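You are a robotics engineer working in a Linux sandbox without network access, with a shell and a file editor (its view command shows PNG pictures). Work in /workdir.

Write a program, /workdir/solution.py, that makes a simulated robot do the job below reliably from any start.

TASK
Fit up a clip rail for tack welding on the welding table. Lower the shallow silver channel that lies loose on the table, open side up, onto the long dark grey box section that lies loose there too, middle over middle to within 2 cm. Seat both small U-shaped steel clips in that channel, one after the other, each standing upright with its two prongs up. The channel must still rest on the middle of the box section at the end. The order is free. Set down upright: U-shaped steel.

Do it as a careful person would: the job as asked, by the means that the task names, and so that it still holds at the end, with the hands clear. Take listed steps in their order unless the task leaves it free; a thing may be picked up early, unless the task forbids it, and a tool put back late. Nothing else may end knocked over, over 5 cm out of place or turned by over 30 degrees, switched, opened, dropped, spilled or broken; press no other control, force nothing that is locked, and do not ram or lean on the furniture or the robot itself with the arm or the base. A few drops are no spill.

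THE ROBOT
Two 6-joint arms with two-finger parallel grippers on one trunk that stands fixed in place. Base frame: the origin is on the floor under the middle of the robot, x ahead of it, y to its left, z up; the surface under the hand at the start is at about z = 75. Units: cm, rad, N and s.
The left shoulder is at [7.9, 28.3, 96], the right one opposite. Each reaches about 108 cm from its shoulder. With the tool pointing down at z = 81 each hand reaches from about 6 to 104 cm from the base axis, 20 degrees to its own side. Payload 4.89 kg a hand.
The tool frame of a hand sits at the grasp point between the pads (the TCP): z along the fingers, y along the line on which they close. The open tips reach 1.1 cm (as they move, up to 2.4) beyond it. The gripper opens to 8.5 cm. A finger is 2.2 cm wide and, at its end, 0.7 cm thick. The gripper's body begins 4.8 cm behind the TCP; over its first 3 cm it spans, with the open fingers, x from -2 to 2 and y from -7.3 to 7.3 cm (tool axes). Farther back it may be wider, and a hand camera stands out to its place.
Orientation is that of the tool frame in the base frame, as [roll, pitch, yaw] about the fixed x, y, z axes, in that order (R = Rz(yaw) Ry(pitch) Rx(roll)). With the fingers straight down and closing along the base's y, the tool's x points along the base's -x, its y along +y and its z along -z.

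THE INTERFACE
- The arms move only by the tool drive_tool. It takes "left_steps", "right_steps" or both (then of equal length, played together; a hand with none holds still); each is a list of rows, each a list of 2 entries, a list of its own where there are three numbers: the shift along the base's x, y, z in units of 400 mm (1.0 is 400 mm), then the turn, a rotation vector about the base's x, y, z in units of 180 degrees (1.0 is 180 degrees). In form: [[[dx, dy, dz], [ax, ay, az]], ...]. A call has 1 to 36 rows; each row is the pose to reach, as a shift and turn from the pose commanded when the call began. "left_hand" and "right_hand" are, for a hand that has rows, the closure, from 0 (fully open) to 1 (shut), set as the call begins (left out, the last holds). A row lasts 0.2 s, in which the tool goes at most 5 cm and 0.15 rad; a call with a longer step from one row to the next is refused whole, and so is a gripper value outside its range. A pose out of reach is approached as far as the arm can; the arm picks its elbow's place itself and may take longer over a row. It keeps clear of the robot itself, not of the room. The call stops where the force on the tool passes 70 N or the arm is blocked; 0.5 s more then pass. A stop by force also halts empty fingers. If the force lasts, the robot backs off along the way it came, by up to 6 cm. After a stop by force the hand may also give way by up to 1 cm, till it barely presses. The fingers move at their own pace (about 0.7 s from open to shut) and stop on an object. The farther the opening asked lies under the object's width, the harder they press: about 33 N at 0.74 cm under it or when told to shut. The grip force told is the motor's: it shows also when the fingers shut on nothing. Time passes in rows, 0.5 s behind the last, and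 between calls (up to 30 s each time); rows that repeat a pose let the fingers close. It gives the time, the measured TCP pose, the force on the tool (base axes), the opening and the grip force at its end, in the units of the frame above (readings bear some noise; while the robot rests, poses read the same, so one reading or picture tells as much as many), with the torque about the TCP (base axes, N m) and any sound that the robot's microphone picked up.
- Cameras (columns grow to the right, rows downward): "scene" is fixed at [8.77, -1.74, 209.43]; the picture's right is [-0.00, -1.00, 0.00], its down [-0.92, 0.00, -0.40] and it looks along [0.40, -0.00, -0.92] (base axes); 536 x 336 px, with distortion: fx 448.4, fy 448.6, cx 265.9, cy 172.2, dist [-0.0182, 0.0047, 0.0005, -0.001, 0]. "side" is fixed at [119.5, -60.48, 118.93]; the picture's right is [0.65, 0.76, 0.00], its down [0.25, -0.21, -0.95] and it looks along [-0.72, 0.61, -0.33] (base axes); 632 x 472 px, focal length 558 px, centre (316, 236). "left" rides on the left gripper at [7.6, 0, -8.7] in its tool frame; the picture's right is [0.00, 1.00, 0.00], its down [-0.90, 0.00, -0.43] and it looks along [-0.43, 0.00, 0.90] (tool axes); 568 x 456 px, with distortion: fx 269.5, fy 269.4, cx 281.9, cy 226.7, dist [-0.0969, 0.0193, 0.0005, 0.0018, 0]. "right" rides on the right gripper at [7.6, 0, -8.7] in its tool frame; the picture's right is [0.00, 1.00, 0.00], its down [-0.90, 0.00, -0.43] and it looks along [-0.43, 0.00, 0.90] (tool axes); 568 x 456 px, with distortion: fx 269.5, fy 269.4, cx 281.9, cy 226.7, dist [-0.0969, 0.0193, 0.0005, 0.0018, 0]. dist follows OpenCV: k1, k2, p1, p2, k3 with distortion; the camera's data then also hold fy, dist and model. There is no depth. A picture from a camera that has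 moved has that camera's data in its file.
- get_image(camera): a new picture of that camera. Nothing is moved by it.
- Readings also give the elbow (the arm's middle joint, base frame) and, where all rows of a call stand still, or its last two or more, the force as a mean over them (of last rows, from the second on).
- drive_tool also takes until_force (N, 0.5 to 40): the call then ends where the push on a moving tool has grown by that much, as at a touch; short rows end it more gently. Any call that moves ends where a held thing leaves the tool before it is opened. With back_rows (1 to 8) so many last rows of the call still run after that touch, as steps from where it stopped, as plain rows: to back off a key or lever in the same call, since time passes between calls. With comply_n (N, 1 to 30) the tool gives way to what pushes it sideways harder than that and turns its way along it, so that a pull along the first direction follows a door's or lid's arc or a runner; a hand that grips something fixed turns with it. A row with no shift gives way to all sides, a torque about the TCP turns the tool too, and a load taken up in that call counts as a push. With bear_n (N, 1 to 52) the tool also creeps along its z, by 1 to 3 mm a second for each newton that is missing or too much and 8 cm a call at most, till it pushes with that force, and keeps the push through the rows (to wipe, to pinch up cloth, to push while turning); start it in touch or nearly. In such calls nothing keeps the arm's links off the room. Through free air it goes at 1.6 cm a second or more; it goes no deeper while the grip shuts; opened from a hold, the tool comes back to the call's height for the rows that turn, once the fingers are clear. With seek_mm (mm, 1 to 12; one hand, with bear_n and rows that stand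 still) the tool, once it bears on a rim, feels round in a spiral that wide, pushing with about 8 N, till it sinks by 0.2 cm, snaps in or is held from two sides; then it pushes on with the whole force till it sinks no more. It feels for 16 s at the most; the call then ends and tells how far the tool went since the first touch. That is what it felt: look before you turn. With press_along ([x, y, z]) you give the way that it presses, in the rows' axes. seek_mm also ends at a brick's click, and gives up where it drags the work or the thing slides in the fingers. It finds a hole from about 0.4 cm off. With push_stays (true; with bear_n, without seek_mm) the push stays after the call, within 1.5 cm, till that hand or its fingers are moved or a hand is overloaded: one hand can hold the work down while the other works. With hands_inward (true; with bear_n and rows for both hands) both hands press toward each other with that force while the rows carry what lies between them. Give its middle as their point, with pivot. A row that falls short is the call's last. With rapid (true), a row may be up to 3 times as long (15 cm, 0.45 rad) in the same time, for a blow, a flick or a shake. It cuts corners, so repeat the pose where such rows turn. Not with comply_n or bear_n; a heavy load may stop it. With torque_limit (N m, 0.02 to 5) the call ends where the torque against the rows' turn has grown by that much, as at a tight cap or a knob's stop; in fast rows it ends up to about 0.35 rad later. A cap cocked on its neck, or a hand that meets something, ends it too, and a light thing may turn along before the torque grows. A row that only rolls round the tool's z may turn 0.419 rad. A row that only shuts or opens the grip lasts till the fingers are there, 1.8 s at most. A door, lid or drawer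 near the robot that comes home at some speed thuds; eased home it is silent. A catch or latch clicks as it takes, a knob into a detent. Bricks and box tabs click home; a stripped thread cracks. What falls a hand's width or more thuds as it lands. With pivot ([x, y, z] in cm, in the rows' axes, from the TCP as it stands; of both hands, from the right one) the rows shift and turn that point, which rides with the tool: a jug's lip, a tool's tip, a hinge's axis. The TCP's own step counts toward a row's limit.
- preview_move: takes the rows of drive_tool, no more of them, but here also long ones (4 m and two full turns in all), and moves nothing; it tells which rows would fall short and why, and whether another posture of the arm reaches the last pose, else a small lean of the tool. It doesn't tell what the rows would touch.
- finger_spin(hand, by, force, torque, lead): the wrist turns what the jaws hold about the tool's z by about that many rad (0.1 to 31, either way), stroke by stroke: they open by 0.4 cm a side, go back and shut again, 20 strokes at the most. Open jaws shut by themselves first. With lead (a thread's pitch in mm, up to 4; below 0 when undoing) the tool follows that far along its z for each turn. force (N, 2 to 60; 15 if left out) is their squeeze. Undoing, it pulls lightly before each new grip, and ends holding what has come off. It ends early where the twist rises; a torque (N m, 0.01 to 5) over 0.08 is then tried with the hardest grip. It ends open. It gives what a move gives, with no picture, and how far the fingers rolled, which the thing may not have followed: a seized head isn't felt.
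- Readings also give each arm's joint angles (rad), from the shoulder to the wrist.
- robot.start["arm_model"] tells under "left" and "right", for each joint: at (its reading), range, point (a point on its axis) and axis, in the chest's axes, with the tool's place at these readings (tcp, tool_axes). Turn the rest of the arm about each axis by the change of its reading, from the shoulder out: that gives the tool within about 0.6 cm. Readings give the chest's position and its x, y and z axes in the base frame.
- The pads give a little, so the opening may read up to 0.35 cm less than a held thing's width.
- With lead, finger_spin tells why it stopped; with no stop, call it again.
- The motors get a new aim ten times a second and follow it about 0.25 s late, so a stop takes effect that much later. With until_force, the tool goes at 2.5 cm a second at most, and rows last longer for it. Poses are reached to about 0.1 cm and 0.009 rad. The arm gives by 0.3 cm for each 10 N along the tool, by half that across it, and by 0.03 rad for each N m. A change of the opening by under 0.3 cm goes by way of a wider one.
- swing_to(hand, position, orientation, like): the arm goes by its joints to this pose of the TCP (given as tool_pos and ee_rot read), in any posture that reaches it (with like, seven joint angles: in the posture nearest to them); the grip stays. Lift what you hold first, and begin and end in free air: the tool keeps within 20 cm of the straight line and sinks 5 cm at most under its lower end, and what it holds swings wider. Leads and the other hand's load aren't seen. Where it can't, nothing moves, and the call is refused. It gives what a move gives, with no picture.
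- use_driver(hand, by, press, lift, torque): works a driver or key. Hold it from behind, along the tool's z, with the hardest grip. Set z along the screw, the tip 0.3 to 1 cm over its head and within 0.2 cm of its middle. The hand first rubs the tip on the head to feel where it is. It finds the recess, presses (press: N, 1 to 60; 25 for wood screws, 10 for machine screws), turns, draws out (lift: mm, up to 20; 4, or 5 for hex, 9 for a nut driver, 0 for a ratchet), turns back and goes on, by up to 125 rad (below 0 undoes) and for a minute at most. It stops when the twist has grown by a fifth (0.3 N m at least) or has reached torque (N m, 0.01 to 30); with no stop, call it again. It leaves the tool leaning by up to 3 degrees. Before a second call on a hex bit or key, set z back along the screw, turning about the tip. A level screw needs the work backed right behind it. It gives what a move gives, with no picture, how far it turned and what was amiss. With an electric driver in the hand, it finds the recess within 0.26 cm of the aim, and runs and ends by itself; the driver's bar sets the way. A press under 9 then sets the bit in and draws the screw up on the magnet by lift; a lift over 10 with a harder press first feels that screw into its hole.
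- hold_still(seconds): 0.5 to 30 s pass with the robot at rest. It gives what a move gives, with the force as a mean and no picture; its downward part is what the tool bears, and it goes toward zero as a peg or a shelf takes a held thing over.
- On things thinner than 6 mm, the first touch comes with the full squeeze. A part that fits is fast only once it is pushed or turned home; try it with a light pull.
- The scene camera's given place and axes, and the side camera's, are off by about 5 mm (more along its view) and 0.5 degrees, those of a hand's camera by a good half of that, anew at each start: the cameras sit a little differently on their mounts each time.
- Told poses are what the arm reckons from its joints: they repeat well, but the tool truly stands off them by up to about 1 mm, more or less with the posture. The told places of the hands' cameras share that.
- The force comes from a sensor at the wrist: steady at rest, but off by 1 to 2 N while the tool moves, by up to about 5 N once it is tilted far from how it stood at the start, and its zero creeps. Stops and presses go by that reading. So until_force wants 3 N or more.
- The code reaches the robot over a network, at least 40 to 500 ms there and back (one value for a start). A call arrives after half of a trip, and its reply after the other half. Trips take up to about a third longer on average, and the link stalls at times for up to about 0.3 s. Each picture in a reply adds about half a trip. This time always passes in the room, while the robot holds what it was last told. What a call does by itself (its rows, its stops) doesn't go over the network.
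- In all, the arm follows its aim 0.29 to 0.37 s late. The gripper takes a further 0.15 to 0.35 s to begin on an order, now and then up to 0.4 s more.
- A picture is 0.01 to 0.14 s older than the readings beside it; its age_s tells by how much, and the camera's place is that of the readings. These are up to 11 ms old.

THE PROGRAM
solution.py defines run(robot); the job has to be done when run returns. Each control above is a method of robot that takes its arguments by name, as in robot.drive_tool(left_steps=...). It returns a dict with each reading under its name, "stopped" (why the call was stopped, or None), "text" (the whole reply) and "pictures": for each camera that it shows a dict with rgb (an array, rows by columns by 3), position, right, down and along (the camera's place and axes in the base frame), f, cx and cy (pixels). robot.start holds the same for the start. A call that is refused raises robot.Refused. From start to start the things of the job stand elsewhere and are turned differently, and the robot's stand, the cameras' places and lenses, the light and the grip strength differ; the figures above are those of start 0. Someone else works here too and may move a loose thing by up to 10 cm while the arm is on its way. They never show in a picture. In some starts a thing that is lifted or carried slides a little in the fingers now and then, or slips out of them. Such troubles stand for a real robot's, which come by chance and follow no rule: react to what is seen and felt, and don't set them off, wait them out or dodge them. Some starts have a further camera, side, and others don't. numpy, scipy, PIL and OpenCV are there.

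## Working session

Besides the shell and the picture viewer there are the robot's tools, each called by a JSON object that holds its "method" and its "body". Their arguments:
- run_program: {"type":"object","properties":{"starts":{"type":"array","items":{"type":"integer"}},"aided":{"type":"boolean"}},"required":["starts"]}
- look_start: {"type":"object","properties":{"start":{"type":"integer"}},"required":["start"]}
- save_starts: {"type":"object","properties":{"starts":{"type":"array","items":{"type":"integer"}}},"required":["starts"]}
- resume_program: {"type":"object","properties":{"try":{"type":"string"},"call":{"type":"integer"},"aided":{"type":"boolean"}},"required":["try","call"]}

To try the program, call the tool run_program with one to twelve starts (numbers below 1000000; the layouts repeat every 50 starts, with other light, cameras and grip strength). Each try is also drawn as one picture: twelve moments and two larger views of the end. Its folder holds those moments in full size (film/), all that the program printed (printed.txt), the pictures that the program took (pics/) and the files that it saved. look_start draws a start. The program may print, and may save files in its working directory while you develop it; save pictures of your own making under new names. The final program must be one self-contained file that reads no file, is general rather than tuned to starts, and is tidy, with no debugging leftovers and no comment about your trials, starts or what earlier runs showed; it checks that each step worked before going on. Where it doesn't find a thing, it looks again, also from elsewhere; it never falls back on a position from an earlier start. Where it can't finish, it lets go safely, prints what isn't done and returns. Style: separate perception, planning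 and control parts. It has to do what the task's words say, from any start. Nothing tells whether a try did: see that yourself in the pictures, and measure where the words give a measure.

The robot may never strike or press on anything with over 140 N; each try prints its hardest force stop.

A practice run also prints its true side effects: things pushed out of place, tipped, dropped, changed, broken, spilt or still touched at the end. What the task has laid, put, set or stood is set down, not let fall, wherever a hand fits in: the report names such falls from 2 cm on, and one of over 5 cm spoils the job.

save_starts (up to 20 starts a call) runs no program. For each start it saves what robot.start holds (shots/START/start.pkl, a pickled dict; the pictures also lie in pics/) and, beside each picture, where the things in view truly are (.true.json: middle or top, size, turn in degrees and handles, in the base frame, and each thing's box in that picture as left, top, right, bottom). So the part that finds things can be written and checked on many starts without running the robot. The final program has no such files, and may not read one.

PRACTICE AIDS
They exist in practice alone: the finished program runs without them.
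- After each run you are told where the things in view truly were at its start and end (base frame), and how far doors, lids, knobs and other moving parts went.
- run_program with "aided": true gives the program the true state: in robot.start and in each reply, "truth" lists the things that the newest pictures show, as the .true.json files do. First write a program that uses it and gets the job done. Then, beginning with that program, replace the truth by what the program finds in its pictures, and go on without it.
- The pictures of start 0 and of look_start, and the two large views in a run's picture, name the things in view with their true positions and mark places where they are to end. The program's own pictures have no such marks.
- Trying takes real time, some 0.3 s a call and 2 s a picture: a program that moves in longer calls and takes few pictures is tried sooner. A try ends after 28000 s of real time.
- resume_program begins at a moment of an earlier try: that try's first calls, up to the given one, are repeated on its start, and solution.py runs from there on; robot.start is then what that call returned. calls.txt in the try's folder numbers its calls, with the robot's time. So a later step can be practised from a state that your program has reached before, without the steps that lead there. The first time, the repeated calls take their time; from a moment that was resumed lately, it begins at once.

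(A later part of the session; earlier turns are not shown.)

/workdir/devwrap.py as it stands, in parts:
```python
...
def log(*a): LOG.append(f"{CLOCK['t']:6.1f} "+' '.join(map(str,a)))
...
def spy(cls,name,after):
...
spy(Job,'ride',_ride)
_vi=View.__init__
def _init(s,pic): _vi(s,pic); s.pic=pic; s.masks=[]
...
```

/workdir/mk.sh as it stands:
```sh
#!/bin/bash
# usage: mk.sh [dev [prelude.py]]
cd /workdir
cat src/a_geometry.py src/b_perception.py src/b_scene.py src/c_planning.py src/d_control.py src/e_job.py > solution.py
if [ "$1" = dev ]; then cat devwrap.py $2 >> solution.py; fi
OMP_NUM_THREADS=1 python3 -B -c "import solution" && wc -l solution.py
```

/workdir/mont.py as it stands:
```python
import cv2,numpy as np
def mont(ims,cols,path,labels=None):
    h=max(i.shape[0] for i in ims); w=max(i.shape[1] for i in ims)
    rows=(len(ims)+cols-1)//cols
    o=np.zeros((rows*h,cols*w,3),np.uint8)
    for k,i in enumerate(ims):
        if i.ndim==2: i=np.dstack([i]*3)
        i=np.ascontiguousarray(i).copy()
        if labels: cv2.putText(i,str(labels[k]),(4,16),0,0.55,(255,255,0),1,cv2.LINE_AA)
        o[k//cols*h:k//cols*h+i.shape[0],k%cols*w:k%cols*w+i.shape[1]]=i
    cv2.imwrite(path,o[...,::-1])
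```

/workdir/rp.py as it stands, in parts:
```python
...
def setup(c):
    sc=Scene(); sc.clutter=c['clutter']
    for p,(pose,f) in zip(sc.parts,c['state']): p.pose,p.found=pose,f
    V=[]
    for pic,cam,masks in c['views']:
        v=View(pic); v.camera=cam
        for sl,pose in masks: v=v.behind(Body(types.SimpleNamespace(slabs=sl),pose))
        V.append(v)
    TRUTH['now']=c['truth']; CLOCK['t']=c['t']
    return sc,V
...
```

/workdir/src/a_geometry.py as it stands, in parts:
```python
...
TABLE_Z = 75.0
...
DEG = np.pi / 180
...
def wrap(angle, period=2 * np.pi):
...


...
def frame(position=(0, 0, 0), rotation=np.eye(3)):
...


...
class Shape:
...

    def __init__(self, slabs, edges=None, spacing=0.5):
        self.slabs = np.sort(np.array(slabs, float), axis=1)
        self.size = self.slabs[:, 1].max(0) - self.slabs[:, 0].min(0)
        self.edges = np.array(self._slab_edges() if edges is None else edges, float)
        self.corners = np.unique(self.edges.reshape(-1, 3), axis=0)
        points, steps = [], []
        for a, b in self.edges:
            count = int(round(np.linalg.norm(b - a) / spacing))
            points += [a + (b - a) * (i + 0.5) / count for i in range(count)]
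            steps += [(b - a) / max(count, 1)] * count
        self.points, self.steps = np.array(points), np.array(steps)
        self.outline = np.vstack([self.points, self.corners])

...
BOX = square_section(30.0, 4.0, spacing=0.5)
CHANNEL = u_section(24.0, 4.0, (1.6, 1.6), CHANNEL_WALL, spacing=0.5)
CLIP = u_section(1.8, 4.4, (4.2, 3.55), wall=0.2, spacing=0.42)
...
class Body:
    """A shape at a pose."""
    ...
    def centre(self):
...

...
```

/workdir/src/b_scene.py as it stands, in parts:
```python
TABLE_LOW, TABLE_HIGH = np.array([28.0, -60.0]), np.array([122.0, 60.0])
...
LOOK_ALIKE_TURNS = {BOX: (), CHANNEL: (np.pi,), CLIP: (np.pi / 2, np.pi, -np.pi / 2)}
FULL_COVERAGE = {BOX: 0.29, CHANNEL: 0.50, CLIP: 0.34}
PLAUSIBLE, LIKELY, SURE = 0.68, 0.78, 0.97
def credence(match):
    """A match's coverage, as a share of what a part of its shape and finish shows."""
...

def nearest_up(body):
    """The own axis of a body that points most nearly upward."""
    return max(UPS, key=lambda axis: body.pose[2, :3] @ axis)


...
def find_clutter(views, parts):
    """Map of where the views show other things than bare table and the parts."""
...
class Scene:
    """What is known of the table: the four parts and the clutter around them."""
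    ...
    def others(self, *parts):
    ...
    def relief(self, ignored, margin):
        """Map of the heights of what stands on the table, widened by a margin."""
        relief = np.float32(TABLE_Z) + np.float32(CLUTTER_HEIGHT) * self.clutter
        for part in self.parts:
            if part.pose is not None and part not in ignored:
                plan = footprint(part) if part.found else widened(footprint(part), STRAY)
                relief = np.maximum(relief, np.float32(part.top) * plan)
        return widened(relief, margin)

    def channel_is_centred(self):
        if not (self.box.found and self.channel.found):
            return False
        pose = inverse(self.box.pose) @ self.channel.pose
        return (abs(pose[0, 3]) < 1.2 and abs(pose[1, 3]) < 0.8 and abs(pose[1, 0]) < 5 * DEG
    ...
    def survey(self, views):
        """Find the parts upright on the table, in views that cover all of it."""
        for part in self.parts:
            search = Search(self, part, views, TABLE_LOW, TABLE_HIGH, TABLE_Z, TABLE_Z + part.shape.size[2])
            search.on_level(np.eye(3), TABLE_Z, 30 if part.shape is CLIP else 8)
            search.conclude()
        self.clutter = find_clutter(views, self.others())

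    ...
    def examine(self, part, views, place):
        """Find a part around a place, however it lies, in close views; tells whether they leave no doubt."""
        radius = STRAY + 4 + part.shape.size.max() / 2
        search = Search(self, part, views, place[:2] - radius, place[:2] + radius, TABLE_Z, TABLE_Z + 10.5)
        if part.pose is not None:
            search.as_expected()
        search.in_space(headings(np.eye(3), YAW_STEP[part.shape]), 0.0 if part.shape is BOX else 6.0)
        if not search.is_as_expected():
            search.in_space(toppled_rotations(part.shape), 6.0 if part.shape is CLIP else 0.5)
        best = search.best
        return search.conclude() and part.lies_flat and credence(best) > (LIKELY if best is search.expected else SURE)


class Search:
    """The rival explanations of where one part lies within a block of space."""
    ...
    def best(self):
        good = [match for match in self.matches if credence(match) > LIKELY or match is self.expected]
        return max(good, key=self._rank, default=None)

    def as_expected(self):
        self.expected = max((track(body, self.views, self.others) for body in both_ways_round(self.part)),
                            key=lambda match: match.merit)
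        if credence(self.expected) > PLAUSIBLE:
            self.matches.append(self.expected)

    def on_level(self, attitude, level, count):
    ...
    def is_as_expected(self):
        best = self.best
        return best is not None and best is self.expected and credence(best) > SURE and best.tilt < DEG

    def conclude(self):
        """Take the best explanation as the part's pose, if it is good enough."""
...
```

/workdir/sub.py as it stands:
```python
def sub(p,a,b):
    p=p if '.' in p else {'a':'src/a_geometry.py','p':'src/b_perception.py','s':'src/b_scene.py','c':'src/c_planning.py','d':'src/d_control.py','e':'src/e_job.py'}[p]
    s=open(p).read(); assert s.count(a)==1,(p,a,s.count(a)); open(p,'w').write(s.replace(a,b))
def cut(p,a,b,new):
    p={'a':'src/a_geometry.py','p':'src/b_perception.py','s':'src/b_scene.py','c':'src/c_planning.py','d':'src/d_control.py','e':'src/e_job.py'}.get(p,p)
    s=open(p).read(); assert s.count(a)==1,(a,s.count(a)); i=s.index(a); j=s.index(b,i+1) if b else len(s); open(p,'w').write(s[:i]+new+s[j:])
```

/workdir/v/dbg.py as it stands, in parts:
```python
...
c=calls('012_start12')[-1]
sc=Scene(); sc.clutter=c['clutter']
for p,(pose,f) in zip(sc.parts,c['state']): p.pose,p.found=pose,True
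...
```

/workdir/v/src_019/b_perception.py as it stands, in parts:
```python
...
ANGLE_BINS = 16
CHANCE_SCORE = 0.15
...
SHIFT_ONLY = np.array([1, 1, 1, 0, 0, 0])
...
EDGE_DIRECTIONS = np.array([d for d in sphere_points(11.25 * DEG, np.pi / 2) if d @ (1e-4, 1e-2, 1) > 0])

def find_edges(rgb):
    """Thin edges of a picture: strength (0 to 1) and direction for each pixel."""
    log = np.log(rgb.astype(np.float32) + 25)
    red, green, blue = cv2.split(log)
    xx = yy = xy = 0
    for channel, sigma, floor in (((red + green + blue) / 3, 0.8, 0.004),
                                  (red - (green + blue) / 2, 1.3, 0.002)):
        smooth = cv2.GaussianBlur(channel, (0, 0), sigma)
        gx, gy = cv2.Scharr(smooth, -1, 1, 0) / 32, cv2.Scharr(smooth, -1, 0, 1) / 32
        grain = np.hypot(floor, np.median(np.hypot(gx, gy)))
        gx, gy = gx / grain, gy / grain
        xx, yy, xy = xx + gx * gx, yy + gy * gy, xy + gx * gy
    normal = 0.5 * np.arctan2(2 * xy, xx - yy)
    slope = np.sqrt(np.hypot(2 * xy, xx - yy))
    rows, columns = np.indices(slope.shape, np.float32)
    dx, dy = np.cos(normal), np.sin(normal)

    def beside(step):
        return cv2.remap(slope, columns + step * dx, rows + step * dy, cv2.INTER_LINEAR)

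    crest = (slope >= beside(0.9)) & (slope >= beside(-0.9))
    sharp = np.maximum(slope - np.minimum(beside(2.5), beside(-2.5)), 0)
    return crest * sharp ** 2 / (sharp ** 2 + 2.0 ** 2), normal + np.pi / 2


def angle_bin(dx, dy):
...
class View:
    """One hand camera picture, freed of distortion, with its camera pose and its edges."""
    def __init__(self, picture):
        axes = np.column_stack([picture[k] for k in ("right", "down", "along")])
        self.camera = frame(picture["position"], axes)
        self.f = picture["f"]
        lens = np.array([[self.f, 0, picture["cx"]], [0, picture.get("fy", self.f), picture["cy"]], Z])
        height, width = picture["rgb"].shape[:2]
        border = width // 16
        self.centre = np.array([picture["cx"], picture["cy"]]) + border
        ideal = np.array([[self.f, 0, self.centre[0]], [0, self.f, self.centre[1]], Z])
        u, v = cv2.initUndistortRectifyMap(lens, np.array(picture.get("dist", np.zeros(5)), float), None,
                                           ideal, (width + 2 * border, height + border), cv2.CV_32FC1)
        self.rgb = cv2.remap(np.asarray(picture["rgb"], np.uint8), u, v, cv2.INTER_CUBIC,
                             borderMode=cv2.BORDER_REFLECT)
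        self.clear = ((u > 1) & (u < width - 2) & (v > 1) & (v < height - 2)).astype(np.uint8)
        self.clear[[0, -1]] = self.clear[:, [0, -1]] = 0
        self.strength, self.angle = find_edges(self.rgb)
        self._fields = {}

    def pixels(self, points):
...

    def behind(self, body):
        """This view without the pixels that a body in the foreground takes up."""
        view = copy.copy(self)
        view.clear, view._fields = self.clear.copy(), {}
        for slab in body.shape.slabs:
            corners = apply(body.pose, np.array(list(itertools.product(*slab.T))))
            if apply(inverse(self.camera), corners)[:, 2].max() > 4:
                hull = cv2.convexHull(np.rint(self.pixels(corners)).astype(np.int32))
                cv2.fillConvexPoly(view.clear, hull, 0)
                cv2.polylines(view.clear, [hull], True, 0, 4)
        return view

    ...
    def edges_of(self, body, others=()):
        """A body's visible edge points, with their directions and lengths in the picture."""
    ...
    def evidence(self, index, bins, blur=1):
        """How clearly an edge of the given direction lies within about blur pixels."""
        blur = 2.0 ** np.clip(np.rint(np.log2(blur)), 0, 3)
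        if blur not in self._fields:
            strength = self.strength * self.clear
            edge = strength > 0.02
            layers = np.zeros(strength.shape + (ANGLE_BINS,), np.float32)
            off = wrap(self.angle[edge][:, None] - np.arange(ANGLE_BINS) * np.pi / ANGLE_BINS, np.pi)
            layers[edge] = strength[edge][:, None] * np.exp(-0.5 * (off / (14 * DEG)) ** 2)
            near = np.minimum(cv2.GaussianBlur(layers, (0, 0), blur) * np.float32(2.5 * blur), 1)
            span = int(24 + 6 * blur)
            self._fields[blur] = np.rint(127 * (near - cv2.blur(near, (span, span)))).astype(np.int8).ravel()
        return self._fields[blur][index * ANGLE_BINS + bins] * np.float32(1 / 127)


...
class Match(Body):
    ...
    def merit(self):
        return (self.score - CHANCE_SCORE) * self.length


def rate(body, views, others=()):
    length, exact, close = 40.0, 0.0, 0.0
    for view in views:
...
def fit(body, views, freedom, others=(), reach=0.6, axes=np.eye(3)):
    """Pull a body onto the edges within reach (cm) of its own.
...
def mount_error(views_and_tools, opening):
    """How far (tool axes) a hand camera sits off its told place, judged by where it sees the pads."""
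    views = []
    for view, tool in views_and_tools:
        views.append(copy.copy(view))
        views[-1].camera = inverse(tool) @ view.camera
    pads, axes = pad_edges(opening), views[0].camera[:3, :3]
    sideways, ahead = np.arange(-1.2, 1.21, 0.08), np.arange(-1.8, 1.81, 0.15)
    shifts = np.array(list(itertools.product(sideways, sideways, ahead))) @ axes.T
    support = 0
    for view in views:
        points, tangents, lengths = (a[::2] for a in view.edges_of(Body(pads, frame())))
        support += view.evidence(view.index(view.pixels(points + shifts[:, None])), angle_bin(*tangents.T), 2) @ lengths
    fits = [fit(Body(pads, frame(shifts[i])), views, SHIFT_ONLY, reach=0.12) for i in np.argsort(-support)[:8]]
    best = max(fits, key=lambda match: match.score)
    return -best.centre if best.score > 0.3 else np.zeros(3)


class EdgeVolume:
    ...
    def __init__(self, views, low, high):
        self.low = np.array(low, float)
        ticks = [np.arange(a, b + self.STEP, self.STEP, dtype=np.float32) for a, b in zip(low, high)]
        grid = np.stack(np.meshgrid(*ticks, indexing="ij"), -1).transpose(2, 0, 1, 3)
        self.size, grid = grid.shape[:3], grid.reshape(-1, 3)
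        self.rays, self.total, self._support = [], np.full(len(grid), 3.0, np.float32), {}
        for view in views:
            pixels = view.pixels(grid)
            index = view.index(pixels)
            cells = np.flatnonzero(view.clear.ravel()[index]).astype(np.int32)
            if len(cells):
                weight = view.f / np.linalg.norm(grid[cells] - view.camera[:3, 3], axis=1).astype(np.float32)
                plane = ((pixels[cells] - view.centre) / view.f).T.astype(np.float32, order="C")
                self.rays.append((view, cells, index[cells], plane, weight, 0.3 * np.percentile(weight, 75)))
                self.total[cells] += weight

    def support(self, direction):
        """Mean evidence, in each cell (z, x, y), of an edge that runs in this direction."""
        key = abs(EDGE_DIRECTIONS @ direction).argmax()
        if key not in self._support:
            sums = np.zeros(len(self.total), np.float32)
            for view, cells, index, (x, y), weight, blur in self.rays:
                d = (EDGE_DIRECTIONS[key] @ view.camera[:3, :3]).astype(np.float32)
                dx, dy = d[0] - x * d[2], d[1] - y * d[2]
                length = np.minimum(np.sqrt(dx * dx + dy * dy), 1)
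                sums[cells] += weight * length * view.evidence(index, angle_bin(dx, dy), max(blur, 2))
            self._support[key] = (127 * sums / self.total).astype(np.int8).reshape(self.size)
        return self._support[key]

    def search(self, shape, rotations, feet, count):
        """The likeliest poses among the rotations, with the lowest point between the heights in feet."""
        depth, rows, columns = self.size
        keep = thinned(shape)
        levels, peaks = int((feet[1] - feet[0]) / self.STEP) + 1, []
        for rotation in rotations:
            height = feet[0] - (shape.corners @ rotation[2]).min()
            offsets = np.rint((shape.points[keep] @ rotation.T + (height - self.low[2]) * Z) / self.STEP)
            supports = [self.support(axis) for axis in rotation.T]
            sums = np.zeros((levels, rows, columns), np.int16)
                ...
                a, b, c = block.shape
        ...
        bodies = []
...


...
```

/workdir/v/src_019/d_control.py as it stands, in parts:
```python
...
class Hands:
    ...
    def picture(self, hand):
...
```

```bash
cd /workdir; export OMP_NUM_THREADS=1; sed -i 's/out(\[p.centre.round(1) for p in sc.parts\]/out([p.centre.round(1) for p in sc.parts if p.found]/' v/mem.py; python3 v/mem.py | tail -1; python3 - <<'E'
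from sub import *
cut('p',"        if blur not in self._fields:","        return self._fields[blur][","""        if blur not in self._fields:
            self._fields[blur] = self._field(blur)
""")
sub('p',"""        return self._fields[blur][index * ANGLE_BINS + bins] * np.float32(1 / 127)
""",'''        return self._fields[blur][bins * self.clear.size + index] * np.float32(1 / 127)

    def _field(self, blur):
        """For each direction and pixel, the nearness of an edge less its mean in the neighbourhood."""
        field = np.zeros((ANGLE_BINS, *self.clear.shape), np.int8)
        layer, span = np.zeros(self.clear.shape, np.float32), int(24 + 6 * blur)
        edge = np.nonzero(self.strength * self.clear > 0.02)
        strength, angle = self.strength[edge], self.angle[edge]
        for i in range(ANGLE_BINS):
            layer[edge] = strength * np.exp(-0.5 * (wrap(angle - i * np.pi / ANGLE_BINS, np.pi) / (14 * DEG)) ** 2)
            near = np.minimum(cv2.GaussianBlur(layer, (0, 0), blur) * np.float32(2.5 * blur), 1)
            field[i] = np.rint(127 * (near - cv2.blur(near, (span, span))))
        return field.ravel()
''')
sub('p',"""        self.rgb = cv2.remap(np.asarray(picture["rgb"], np.uint8), u, v, cv2.INTER_CUBIC,
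                             borderMode=cv2.BORDER_REFLECT)
""","""        rgb = cv2.remap(np.asarray(picture["rgb"], np.uint8), u, v, cv2.INTER_CUBIC, borderMode=cv2.BORDER_REFLECT)
""")
sub('p',"find_edges(self.rgb)","find_edges(rgb)")
cut('p',"        self.rays, self.total, self._support =","    def search(self, shape",'''        self.rays, self.total, self._support = [], np.full(len(grid), 3.0, np.float32), {}
        for view in views:
            index = np.concatenate([view.index(view.pixels(level)) for level in np.split(grid, self.size[0])])
            seen = view.clear.ravel()[index] > 0
            if seen.any():
                weight = view.f / np.linalg.norm(grid[seen] - view.camera[:3, 3].astype(np.float32), axis=1)
                self.rays.append((view, seen, index[seen], weight, 0.3 * np.percentile(weight, 75)))
                self.total[seen] += weight

    def support(self, direction):
        """Mean evidence, in each cell (z, x, y), of an edge that runs in this direction."""
        key = abs(EDGE_DIRECTIONS @ direction).argmax()
        if key not in self._support:
            sums = np.zeros(len(self.total), np.float32)
            for view, seen, index, weight, blur in self.rays:
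                dx, dy = view.flow(index, EDGE_DIRECTIONS[key])
                length = np.minimum(np.sqrt(dx * dx + dy * dy), 1)
                sums[seen] += weight * length * view.evidence(index, angle_bin(dx, dy), max(blur, 2))
            self._support[key] = (127 * sums / self.total).astype(np.int8).reshape(self.size)
        return self._support[key]

''')
sub('p','''    def behind(self, body):''','''    def flow(self, index, direction):
        """The way in which a direction in space runs through the pixels with the given flat indices."""
        x, y, z = (direction @ self.camera[:3, :3]).tolist()
        height, width = self.clear.shape
        row, column = np.divmod(index, width)
        return ((x - (np.arange(width) - self.centre[0]) * z / self.f).astype(np.float32)[column],
                (y - (np.arange(height) - self.centre[1]) * z / self.f).astype(np.float32)[row])

    def behind(self, body):''')
sub('s',"""        for part in self.parts:
            search = Search(self, part, views, TABLE_LOW, TABLE_HIGH, TABLE_Z, TABLE_Z + part.shape.size[2])
            search.on_level(np.eye(3), TABLE_Z, 30 if part.shape is CLIP else 8)
            search.conclude()
        self.clutter = find_clutter(views, self.others())
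""",'''        for part in self.parts:
            self.locate(part, views)
        self.clutter = find_clutter(views, self.others())

    def locate(self, part, views):
        """Find a part that stands upright anywhere on the table."""
        search = Search(self, part, views, TABLE_LOW, TABLE_HIGH, TABLE_Z, TABLE_Z + part.shape.size[2])
        search.on_level(np.eye(3), TABLE_Z, 30 if part.shape is CLIP else 8)
        return search.conclude()
''')
sub('s','"""Find the parts upright on the table, in views that cover all of it."""','"""Find the parts and the clutter in views that cover the whole table."""')
sub('rp.py',"v=View(pic); v.camera=cam","v=View(pic); v.camera=cam; v.rgb=RGB[0]")
sub('rp.py',"LAST={}\n","LAST={}; RGB=[None]; _fe=find_edges\ndef find_edges(rgb): RGB[0]=rgb; return _fe(rgb)\n")
E
python3 v/mem.py
```

```text
[array([65.5, -0.3, 77. ]), array([ 51.1, -15.8,  77.1]), array([64.4, 12. , 77.1])] 527 8.13961774
start 87
views 144
   0.0   0 survey box  6 v best 0.59/1736 c0.60  riv 0.46/1210 
   0.0   0 survey chan 6 v NONE  riv 0.25/545 
   0.0   0 survey clip 6 v best 0.43/252 c0.43  riv 0.41/238 
   0.0   0 survey clip 6 v best 0.41/238 c0.39  riv 0.23/53 
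[array([65.5, -0.3, 77. ]), array([ 51.1, -15.8,  77.1]), array([64.4, 12. , 77.1])] 359 7.373038405
```

```bash
cd /workdir; export OMP_NUM_THREADS=1; cat > v/mem2.py <<'E'
import tracemalloc
exec(open('/workdir/v/mem.py').read().split("sc=Scene()")[0].replace("out('start',rss())","tracemalloc.start()"))
def rep(n):
    c,p=tracemalloc.get_traced_memory(); out(n,c//10**6,p//10**6,rss()); tracemalloc.reset_peak()
rep('views'); out(V[0].strength.dtype,V[0].angle.dtype)
spy(EdgeVolume,'__init__',lambda a,r,t:rep('vol')); spy(EdgeVolume,'search',lambda a,r,t:rep('search')); spy(Search,'conclude',lambda a,r,t:(LAST.clear(),rep('conc')))
sc=Scene(); sc.survey(V); rep('end')
E
python3 v/mem2.py
```

```text
views 145
views 23 52 145
float32 float32
vol 62 86 180
search 107 127 225
conc 137 144 237
vol 44 137 237
search 80 89 237
conc 110 117 237
vol 62 110 237
search 107 127 237
conc 137 144 241
vol 62 137 241
search 107 127 241
conc 137 144 243
end 23 137 243
```

```bash
cd /workdir; export OMP_NUM_THREADS=1; ./mk.sh dev; rm -rf v/src_021; cp -r src v/src_021
```

```text
1629 solution.py
```

{"method": "run_program", "body": {"starts": [65,66,67,68,69,72,73,74,75,76], "aided": true}}

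```text
start 65: the program ran to its end; ended at 154 s after 76 calls; force stops 0; side effects: none; picture: runs/022_start65/film.png
truly, at the start (base frame, cm): 240 mm steel channel middle [94.7, -2.0, 75.8], turned -90.0 degrees; 300 mm box section offcut middle [65.5, -0.2, 77.0], turned -163.0 degrees; u-shaped spacer middle [64.3, 12.0, 77.1], turned 25.0 degrees; u-shaped spacer middle [51.0, -15.7, 77.1], turned -22.0 degrees; tube handle middle [83.3, -48.6, 76.4], turned -148.0 degrees
truly, at the end (base frame, cm): 240 mm steel channel middle [65.4, -0.3, 79.8], turned -163.0 degrees; 300 mm box section offcut middle [65.5, -0.2, 77.0], turned -163.0 degrees; u-shaped spacer middle [69.7, 1.3, 81.4], turned -74.0 degrees; u-shaped spacer middle [61.0, -1.4, 81.4], turned -74.0 degrees; locking pliers middle [97.0, 25.7, 75.8], turned 167.0 degrees
truly, parts that move: locking pliers lever turns from 0 (shut) to 30 (open) degrees: 0 at the start, 0 to 0 on the way, 0 at the end; locking pliers lever turns from 0 (shut) to 30 (open) degrees: 0 at the start, 0 to 0 on the way, 0 at the end; locking pliers lever turns from 0 (shut) to 30 (open) degrees: 0 at the start, 0 to 0 on the way, 0 at the end; locking pliers lever turns from 0 (shut) to 30 (open) degrees: 0 at the start, 0 to 0 on the way, 0 at the end
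The clip rail is fitted up.

start 66: the program ran to its end; ended at 160 s after 75 calls; force stops 0; side effects: none; picture: runs/022_start66/film.png
truly, at the start (base frame, cm): 240 mm steel channel middle [82.8, 11.0, 75.8], turned -90.0 degrees; 300 mm box section offcut middle [58.9, 1.8, 77.0], turned 175.0 degrees; u-shaped spacer middle [51.3, 23.8, 77.1], turned 134.0 degrees; u-shaped spacer middle [66.0, -10.3, 77.1], turned 111.0 degrees; locking pliers middle [87.0, 35.7, 75.8], turned 167.0 degrees; locking pliers lever middle [89.0, 35.9, 75.8], turned to 0.0 degrees (shut 0.0, open 30.0); tube tote handle middle [77.6, 73.1, 80.9], turned to 0.0 degrees (shut 0.0, open 95.0); tube handle middle [73.3, -38.6, 76.4], turned -148.0 degrees
truly, at the end (base frame, cm): 240 mm steel channel middle [58.7, 1.8, 79.8], turned -4.0 degrees; 300 mm box section offcut middle [58.9, 1.8, 77.0], turned 175.0 degrees; u-shaped spacer middle [54.1, 2.2, 81.4], turned 86.0 degrees; u-shaped spacer middle [63.0, 1.5, 81.4], turned 86.0 degrees; tube handle middle [73.3, -38.6, 76.4], turned -148.0 degrees
truly, parts that move: locking pliers lever turns from 0 (shut) to 30 (open) degrees: 0 at the start, 0 to 0 on the way, 0 at the end; tube tote handle turns from 0 (shut) to 95 (open) degrees: 0 at the start, 0 to 0 on the way, 0 at the end; locking pliers lever turns from 0 (shut) to 30 (open) degrees: 0 at the start, 0 to 0 on the way, 0 at the end; locking pliers lever turns from 0 (shut) to 30 (open) degrees: 0 at the start, 0 to 0 on the way, 0 at the end; locking pliers lever turns from 0 (shut) to 30 (open) degrees: 0 at the start, 0 to 0 on the way, 0 at the end
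The clip rail is fitted up.

start 67: the program ran to its end; ended at 156 s after 78 calls; force stops 0; side effects: none; picture: runs/022_start67/film.png
truly, at the start (base frame, cm): 240 mm steel channel middle [84.2, 3.6, 75.8], turned -90.0 degrees; 300 mm box section offcut middle [71.0, -5.7, 77.0], turned -90.0 degrees; u-shaped spacer middle [72.3, 25.4, 77.1], turned -74.0 degrees; u-shaped spacer middle [79.2, -20.3, 77.1], turned 37.0 degrees; locking pliers middle [97.0, 35.7, 75.8], turned 167.0 degrees; locking pliers lever middle [99.0, 35.9, 75.8], turned to 0.0 degrees (shut 0.0, open 30.0); tube handle middle [83.3, -38.6, 76.4], turned -148.0 degrees
truly, at the end (base frame, cm): 240 mm steel channel middle [70.9, -5.8, 79.8], turned -90.0 degrees; 300 mm box section offcut middle [71.0, -5.7, 77.0], turned -90.0 degrees; u-shaped spacer middle [71.0, -1.4, 81.4], turned 0.0 degrees; u-shaped spacer middle [70.7, -10.3, 81.4], turned 0.0 degrees; tube handle middle [83.3, -38.6, 76.4], turned -148.0 degrees
truly, parts that move: locking pliers lever turns from 0 (shut) to 30 (open) degrees: 0 at the start, 0 to 0 on the way, 0 at the end; locking pliers lever turns from 0 (shut) to 30 (open) degrees: 0 at the start, 0 to 0 on the way, 0 at the end; locking pliers lever turns from 0 (shut) to 30 (open) degrees: 0 at the start, 0 to 0 on the way, 0 at the end
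The clip rail is fitted up.

start 68: the program ran to its end; ended at 161 s after 79 calls; force stops 0; side effects: none; picture: runs/022_start68/film.png
truly, at the start (base frame, cm): 240 mm steel channel middle [89.9, -18.7, 75.8], turned -90.0 degrees; 300 mm box section offcut middle [65.8, 10.1, 77.0], turned -102.0 degrees; u-shaped spacer middle [49.6, 30.3, 77.1], turned -18.0 degrees; u-shaped spacer middle [42.3, -7.3, 77.1], turned -116.0 degrees; tube handle middle [73.3, -48.6, 76.4], turned -148.0 degrees; locking pliers middle [87.0, 25.7, 75.8], turned 167.0 degrees; locking pliers lever middle [89.0, 25.9, 75.8], turned to 0.0 degrees (shut 0.0, open 30.0)
truly, at the end (base frame, cm): 240 mm steel channel middle [65.7, 9.8, 79.8], turned -102.0 degrees; 300 mm box section offcut middle [65.8, 10.1, 77.0], turned -102.0 degrees; u-shaped spacer middle [66.5, 14.2, 81.4], turned -13.0 degrees; u-shaped spacer middle [64.6, 5.4, 81.4], turned 168.0 degrees; locking pliers middle [87.0, 25.7, 75.8], turned 167.0 degrees; tube handle middle [73.3, -48.6, 76.4], turned -148.0 degrees; locking pliers lever middle [89.0, 25.9, 75.8], turned to 0.0 degrees (shut 0.0, open 30.0)
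truly, parts that move: locking pliers lever turns from 0 (shut) to 30 (open) degrees: 0 at the start, 0 to 0 on the way, 0 at the end; tube tote handle turns from 0 (shut) to 95 (open) degrees: 0 at the start, 0 to 0 on the way, 0 at the end; locking pliers lever turns from 0 (shut) to 30 (open) degrees: 0 at the start, 0 to 0 on the way, 0 at the end; locking pliers lever turns from 0 (shut) to 30 (open) degrees: 0 at the start, 0 to 0 on the way, 0 at the end; locking pliers lever turns from 0 (shut) to 30 (open) degrees: 0 at the start, 0 to 0 on the way, 0 at the end
The clip rail is fitted up.

start 69: the program ran to its end; ended at 172 s after 93 calls; force stops 0; side effects: none; picture: runs/022_start69/film.png
truly, at the start (base frame, cm): 240 mm steel channel middle [72.0, -8.4, 75.8], turned -90.0 degrees; 300 mm box section offcut middle [51.9, -18.4, 77.0], turned 77.0 degrees; u-shaped spacer middle [46.6, 3.8, 77.1], turned 150.0 degrees; u-shaped spacer middle [48.8, 9.4, 77.1], turned 114.0 degrees; tube handle middle [78.3, -43.6, 76.4], turned -148.0 degrees; locking pliers middle [92.0, 30.7, 75.8], turned 167.0 degrees; locking pliers lever middle [94.0, 30.9, 75.8], turned to 0.0 degrees (shut 0.0, open 30.0)
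truly, at the end (base frame, cm): 240 mm steel channel middle [51.8, -18.7, 79.8], turned -103.0 degrees; 300 mm box section offcut middle [51.9, -18.4, 77.0], turned 77.0 degrees; u-shaped spacer middle [50.8, -23.0, 81.4], turned 167.0 degrees; u-shaped spacer middle [52.9, -14.4, 81.4], turned 168.0 degrees; tube handle middle [78.3, -43.6, 76.4], turned -148.0 degrees
truly, parts that move: locking pliers lever turns from 0 (shut) to 30 (open) degrees: 0 at the start, 0 to 0 on the way, 0 at the end; locking pliers lever turns from 0 (shut) to 30 (open) degrees: 0 at the start, 0 to 0 on the way, 0 at the end; locking pliers lever turns from 0 (shut) to 30 (open) degrees: 0 at the start, 0 to 0 on the way, 0 at the end
Looking again: the channel is not where it was.
The clip rail is fitted up.

start 72: the program ran to its end; ended at 350 s after 168 calls; force stops 0; side effects: none; picture: runs/022_start72/film.png
truly, at the start (base frame, cm): 240 mm steel channel middle [90.0, -10.4, 75.8], turned -90.0 degrees; 300 mm box section offcut middle [65.5, -15.4, 77.0], turned 30.0 degrees; u-shaped spacer middle [46.3, 13.5, 77.1], turned 77.0 degrees; u-shaped spacer middle [56.6, -0.6, 77.1], turned 64.0 degrees; tube handle middle [78.3, -43.6, 76.4], turned -148.0 degrees; locking pliers middle [92.0, 30.7, 75.8], turned 167.0 degrees; locking pliers lever middle [94.0, 30.9, 75.8], turned to 0.0 degrees (shut 0.0, open 30.0)
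truly, at the end (base frame, cm): 240 mm steel channel middle [65.2, -15.6, 79.8], turned -150.0 degrees; 300 mm box section offcut middle [65.5, -15.4, 77.0], turned 30.0 degrees; u-shaped spacer middle [61.1, -17.9, 81.4], turned 120.0 degrees; u-shaped spacer middle [68.9, -13.4, 81.4], turned -60.0 degrees; tube handle middle [78.3, -43.6, 76.4], turned -148.0 degrees; locking pliers middle [92.0, 30.7, 75.8], turned 167.0 degrees; locking pliers lever middle [94.0, 30.9, 75.8], turned to 0.0 degrees (shut 0.0, open 30.0)
truly, parts that move: locking pliers lever turns from 0 (shut) to 30 (open) degrees: 0 at the start, 0 to 0 on the way, 0 at the end; locking pliers lever turns from 0 (shut) to 30 (open) degrees: 0 at the start, 0 to 0 on the way, 0 at the end; locking pliers lever turns from 0 (shut) to 30 (open) degrees: 0 at the start, 0 to 0 on the way, 0 at the end; locking pliers lever turns from 0 (shut) to 30 (open) degrees: 0 at the start, 0 to 0 on the way, 0 at the end
Looking again: the channel slipped out of the fingers.
Looking again: the channel is not where it was.
Looking again: the channel slipped out of the fingers.
Looking again: the channel slipped out of the fingers.
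Looking again: the clip slipped out of the fingers.
The clip rail is fitted up.

start 73: the program ran to its end; ended at 146 s after 78 calls; force stops 0; side effects: none; picture: runs/022_start73/film.png
truly, at the start (base frame, cm): 240 mm steel channel middle [83.4, -4.0, 75.8], turned -90.0 degrees; 300 mm box section offcut middle [54.4, 12.9, 77.0], turned -149.0 degrees; u-shaped spacer middle [74.8, 8.7, 77.1], turned -60.0 degrees; u-shaped spacer middle [65.5, -2.1, 77.1], turned -134.0 degrees; locking pliers middle [92.0, 25.7, 75.8], turned 167.0 degrees
truly, at the end (base frame, cm): 240 mm steel channel middle [54.5, 12.8, 79.8], turned -150.0 degrees; 300 mm box section offcut middle [54.4, 12.9, 77.0], turned -149.0 degrees; u-shaped spacer middle [50.4, 10.4, 81.4], turned -59.0 degrees; u-shaped spacer middle [58.2, 14.9, 81.4], turned -59.0 degrees
truly, parts that move: locking pliers lever turns from 0 (shut) to 30 (open) degrees: 0 at the start, 0 to 0 on the way, 0 at the end; locking pliers lever turns from 0 (shut) to 30 (open) degrees: 0 at the start, 0 to 0 on the way, 0 at the end; locking pliers lever turns from 0 (shut) to 30 (open) degrees: 0 at the start, 0 to 0 on the way, 0 at the end; locking pliers lever turns from 0 (shut) to 30 (open) degrees: 0 at the start, 0 to 0 on the way, 0 at the end
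The clip rail is fitted up.

start 74: the program ran to its end; ended at 201 s after 106 calls; force stops 0; side effects: none; picture: runs/022_start74/film.png
truly, at the start (base frame, cm): 240 mm steel channel middle [88.2, -1.2, 75.8], turned -90.0 degrees; 300 mm box section offcut middle [72.1, -11.4, 77.0], turned 62.0 degrees; u-shaped spacer middle [52.8, 8.2, 77.1], turned 168.0 degrees; u-shaped spacer middle [47.5, -28.4, 77.1], turned 149.0 degrees; tube handle middle [78.3, -43.6, 76.4], turned -148.0 degrees; locking pliers middle [92.0, 30.7, 75.8], turned 167.0 degrees
truly, at the end (base frame, cm): 240 mm steel channel middle [72.1, -11.5, 79.8], turned -118.0 degrees; 300 mm box section offcut middle [72.1, -11.4, 77.0], turned 62.0 degrees; u-shaped spacer middle [74.1, -7.5, 81.4], turned 151.0 degrees; u-shaped spacer middle [69.7, -15.4, 81.4], turned 152.0 degrees; tube handle middle [78.3, -43.6, 76.4], turned -148.0 degrees
truly, parts that move: locking pliers lever turns from 0 (shut) to 30 (open) degrees: 0 at the start, 0 to 0 on the way, 0 at the end; locking pliers lever turns from 0 (shut) to 30 (open) degrees: 0 at the start, 0 to 0 on the way, 0 at the end; locking pliers lever turns from 0 (shut) to 30 (open) degrees: 0 at the start, 0 to 0 on the way, 0 at the end; locking pliers lever turns from 0 (shut) to 30 (open) degrees: 0 at the start, 0 to 0 on the way, 0 at the end
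The clip rail is fitted up.

start 75: the program ran to its end; ended at 260 s after 120 calls; force stops 0; side effects: none; picture: runs/022_start75/film.png
truly, at the start (base frame, cm): 240 mm steel channel middle [92.0, -8.8, 75.8], turned -90.0 degrees; 300 mm box section offcut middle [55.3, -0.2, 77.0], turned 47.0 degrees; u-shaped spacer middle [76.3, 4.2, 77.1], turned -19.0 degrees; u-shaped spacer middle [80.0, -21.9, 77.1], turned -143.0 degrees; tube handle middle [83.3, -43.6, 76.4], turned -148.0 degrees
truly, at the end (base frame, cm): 240 mm steel channel middle [55.3, 0.0, 79.8], turned -133.0 degrees; 300 mm box section offcut middle [55.3, -0.2, 77.0], turned 47.0 degrees; u-shaped spacer middle [52.3, -3.1, 81.4], turned -44.0 degrees; u-shaped spacer middle [58.1, 3.6, 81.4], turned 137.0 degrees
truly, parts that move: locking pliers lever turns from 0 (shut) to 30 (open) degrees: 0 at the start, 0 to 0 on the way, 0 at the end; locking pliers lever turns from 0 (shut) to 30 (open) degrees: 0 at the start, 0 to 0 on the way, 0 at the end; locking pliers lever turns from 0 (shut) to 30 (open) degrees: 0 at the start, 0 to 0 on the way, 0 at the end; locking pliers lever turns from 0 (shut) to 30 (open) degrees: 0 at the start, 0 to 0 on the way, 0 at the end
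Looking again: the channel slipped out of the fingers.
Looking again: the clip slipped out of the fingers.
The clip rail is fitted up.

start 76: the program ran to its end; ended at 172 s after 80 calls; force stops 0; side effects: none; picture: runs/022_start76/film.png
truly, at the start (base frame, cm): 240 mm steel channel middle [68.3, -5.2, 75.8], turned -90.0 degrees; 300 mm box section offcut middle [54.5, 0.9, 77.0], turned -93.0 degrees; u-shaped spacer middle [68.5, 17.4, 77.1], turned 160.0 degrees; u-shaped spacer middle [62.8, -8.0, 77.1], turned -25.0 degrees; locking pliers middle [87.0, 35.7, 75.8], turned 167.0 degrees; locking pliers lever middle [89.0, 35.9, 75.8], turned to 0.0 degrees (shut 0.0, open 30.0); tube handle middle [73.3, -38.6, 76.4], turned -148.0 degrees
truly, at the end (base frame, cm): 240 mm steel channel middle [54.5, 0.9, 79.8], turned -93.0 degrees; 300 mm box section offcut middle [54.5, 0.9, 77.0], turned -93.0 degrees; u-shaped spacer middle [54.6, 5.4, 81.4], turned 178.0 degrees; u-shaped spacer middle [54.2, -3.5, 81.4], turned -3.0 degrees; tube handle middle [73.3, -38.6, 76.4], turned -148.0 degrees
truly, parts that move: locking pliers lever turns from 0 (shut) to 30 (open) degrees: 0 at the start, 0 to 0 on the way, 0 at the end; locking pliers lever turns from 0 (shut) to 30 (open) degrees: 0 at the start, 0 to 0 on the way, 0 at the end; locking pliers lever turns from 0 (shut) to 30 (open) degrees: 0 at the start, 0 to 0 on the way, 0 at the end; tube tote handle turns from 0 (shut) to 95 (open) degrees: 0 at the start, 0 to 0 on the way, 0 at the end; locking pliers lever turns from 0 (shut) to 30 (open) degrees: 0 at the start, 0 to 0 on the way, 0 at the end
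The clip rail is fitted up.
```

```bash
cd /workdir && export OMP_NUM_THREADS=1 && python3 - <<'E'
from sub import *
cut('p',"    support = 0\n    for view in views:\n        points, tangents, lengths = (a[::2]","    fits = [fit(Body(pads","""    support = np.zeros(len(shifts))
    for view in views:
        points, tangents, lengths = (a[::2] for a in view.edges_of(Body(pads, frame())))
        for point, direction, length in zip(points, angle_bin(*tangents.T), lengths):
            support += length * view.evidence(view.index(view.pixels(point + shifts)), direction, 2)
""")
E
grep -H "box .*c0\.2" runs/022*/log.txt | cut -c6-130; A=$(grep -H "examine box .*c0\.23" runs/022*/log.txt | head -1 | awk '{split($1,a,"/"); print a[2]":"$3}'); COLS=3 python3 rp.py $A
```

```text
022_start65/log.txt:  41.0   3 confirm box  2 v best 0.36/93 c0.28 exp riv 0.14/-6 err [0.05 0.32 0.  ] yaw 0 tilt 0/0
022_start68/log.txt:  39.6   3 confirm box  2 v best 0.36/81 c0.27 exp riv 0.20/24 err [0.32 0.39 0.  ] yaw 0 tilt 0/0
022_start74/log.txt:  37.1   3 confirm box  2 v best 0.38/91 c0.28 exp riv 0.09/-22 err [-0.14  0.06  0.  ] yaw -0 tilt 0/0
022_start74/log.txt: 151.7   14 examine box  3 v best 0.21/109 c0.24 exp riv 0.14/-13 err [-0.14 -0.03  0.  ] yaw -0 tilt 0/0
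022_start74/log.txt: 200.3   20 examine box  3 v best 0.21/109 c0.23 exp riv 0.13/-31 err [-0.15 -0.01  0.  ] yaw -0 tilt 0/0
 200.3   0 examine box  3 v best 0.21/109 c0.23 exp riv 0.13/-31 err [-0.15 -0.01  0.  ] yaw -0 tilt 0/0
```

View /workdir/v/rp.png

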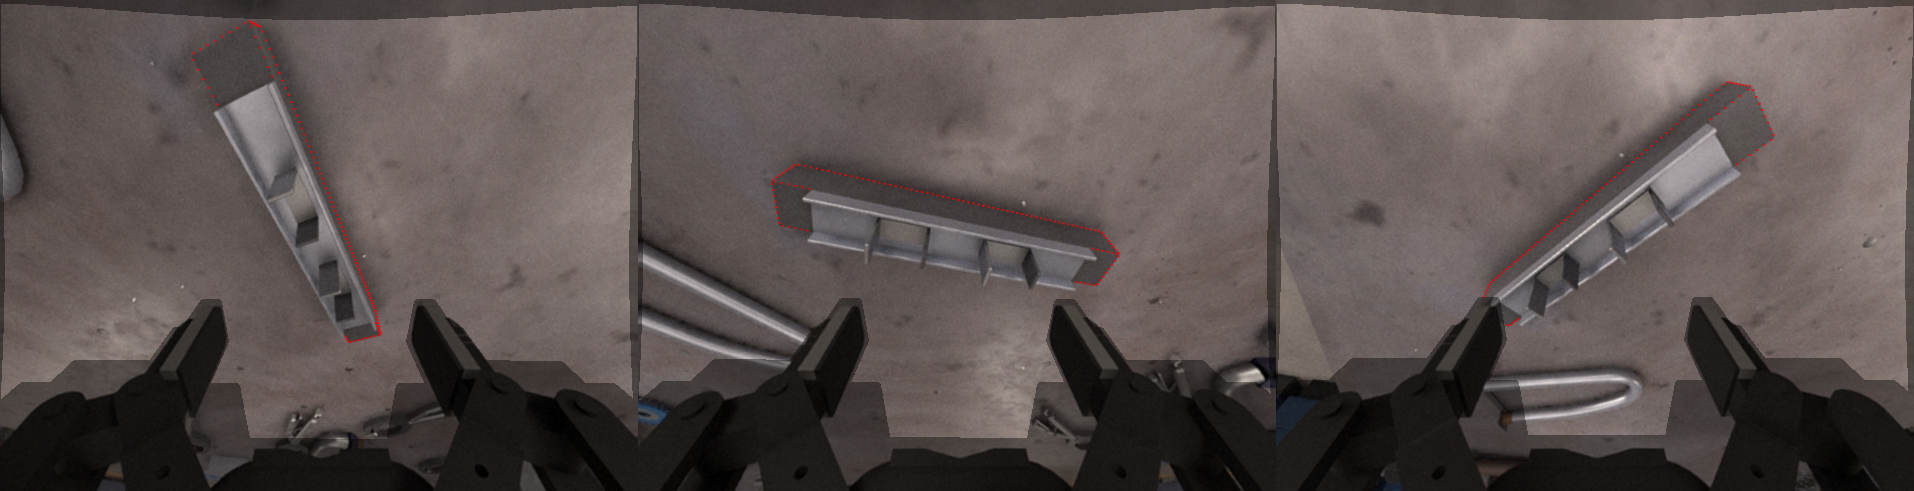

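```bash
cd /workdir && export OMP_NUM_THREADS=1 && python3 - <<'E'
from sub import *
cut('s',"FULL_COVERAGE = ","def nearest_up","""# The coverage that a match needs to stand where it was expected, to stand elsewhere, and to leave no doubt.
PLAUSIBLE = {BOX: 0.14, CHANNEL: 0.33, CLIP: 0.23}
LIKELY = {BOX: 0.22, CHANNEL: 0.38, CLIP: 0.27}
SURE = {BOX: 0.28, CHANNEL: 0.48, CLIP: 0.33}


""")
sub('s',"""        best = search.best
        return search.conclude() and part.lies_flat and credence(best) > (LIKELY if best is search.expected else SURE)
""","""        bar = LIKELY if search.best is search.expected else SURE
        return search.conclude() and part.lies_flat and search.best.passes(bar)
""")
sub('s',"credence(match) > LIKELY","match.passes(LIKELY)")
sub('s',"credence(self.expected) > PLAUSIBLE","self.expected.passes(PLAUSIBLE)")
sub('s',"credence(best) > SURE","best.passes(SURE)")
sub('p',"""        return (self.score - CHANCE_SCORE) * self.length
""","""        return (self.score - CHANCE_SCORE) * self.length

    def passes(self, bars):
        return self.coverage > bars[self.shape]
""")
sub('devwrap.py',"_vi=View.__init__","""PS=[]; _fit0=fit; _me=mount_error
def fit(b,v,fr,*a,**k):
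    m=_fit0(b,v,fr,*a,**k)
    if fr is SHIFT_ONLY: PS.append(m.score)
    return m
def mount_error(*a):
    PS.clear(); r=_me(*a); log(f'mount {max(PS):.2f}',r.round(2)); return r
_vi=View.__init__""")
E
cat chdrops.py; ./mk.sh dev chdrops.py
```

```text
# practice only: let parts fall in awkward places
def PRELUDE(job):
    rng=np.random.default_rng(int(abs(job.hands.readings['left_tool_pos'][0]*1000+job.hands.robot.start['pictures']['left']['f']*77)))
    left=dict(DROPS); carry=Job.carry
    def dropping(self,move,load):
        carry(self,move,load); sh=move.part.shape; h=move.hand
        if move.support and left.get(sh,0)>0 and True:
            left[sh]-=1; T=self.hands.pose(h); ac=self.scene.box.pose[:3,1]
            d=rng.choice([-1,1])*(rng.uniform(0.8,3.2) if sh is CLIP else rng.uniform(2,4.2)); yw=rng.choice([-1,1])*rng.choice([0.05,0.3,0.6,0.9])
            if abs(self.planner.arms[h].posture(T)[2]+yw)>2.8: yw=-yw
            self.hands.follow({h:[self.planner.arms[h].nearest(shifted(turn_about(T[:3,3],Z*yw)@T,ac*d-0.8*Z))]})
            self.ride(move,load)
            self.hands.grip(h,move.bite.width+0.8)
            self.hands.follow({h:[self.planner.arms[h].nearest(shifted(self.hands.pose(h),3*Z))]}); self.hands.grip(h,0)
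            log(f'DROP d {d:.1f} yaw {yw:.2f}',[(t['centre'],t['yaw'],t['tilt']) for t in TRUTH['now'] if KEY[sh] in t['name']])
            self.ride(move,load)
    Job.carry=dropping
def print(*a): log('>>',*a)
DROPS={CHANNEL:4}
_tr=Job.transfer
def _only(s,p):
    if p.shape is CLIP: s.strikes[p]=9
    else: _tr(s,p)
Job.transfer=_only
1662 solution.py
```

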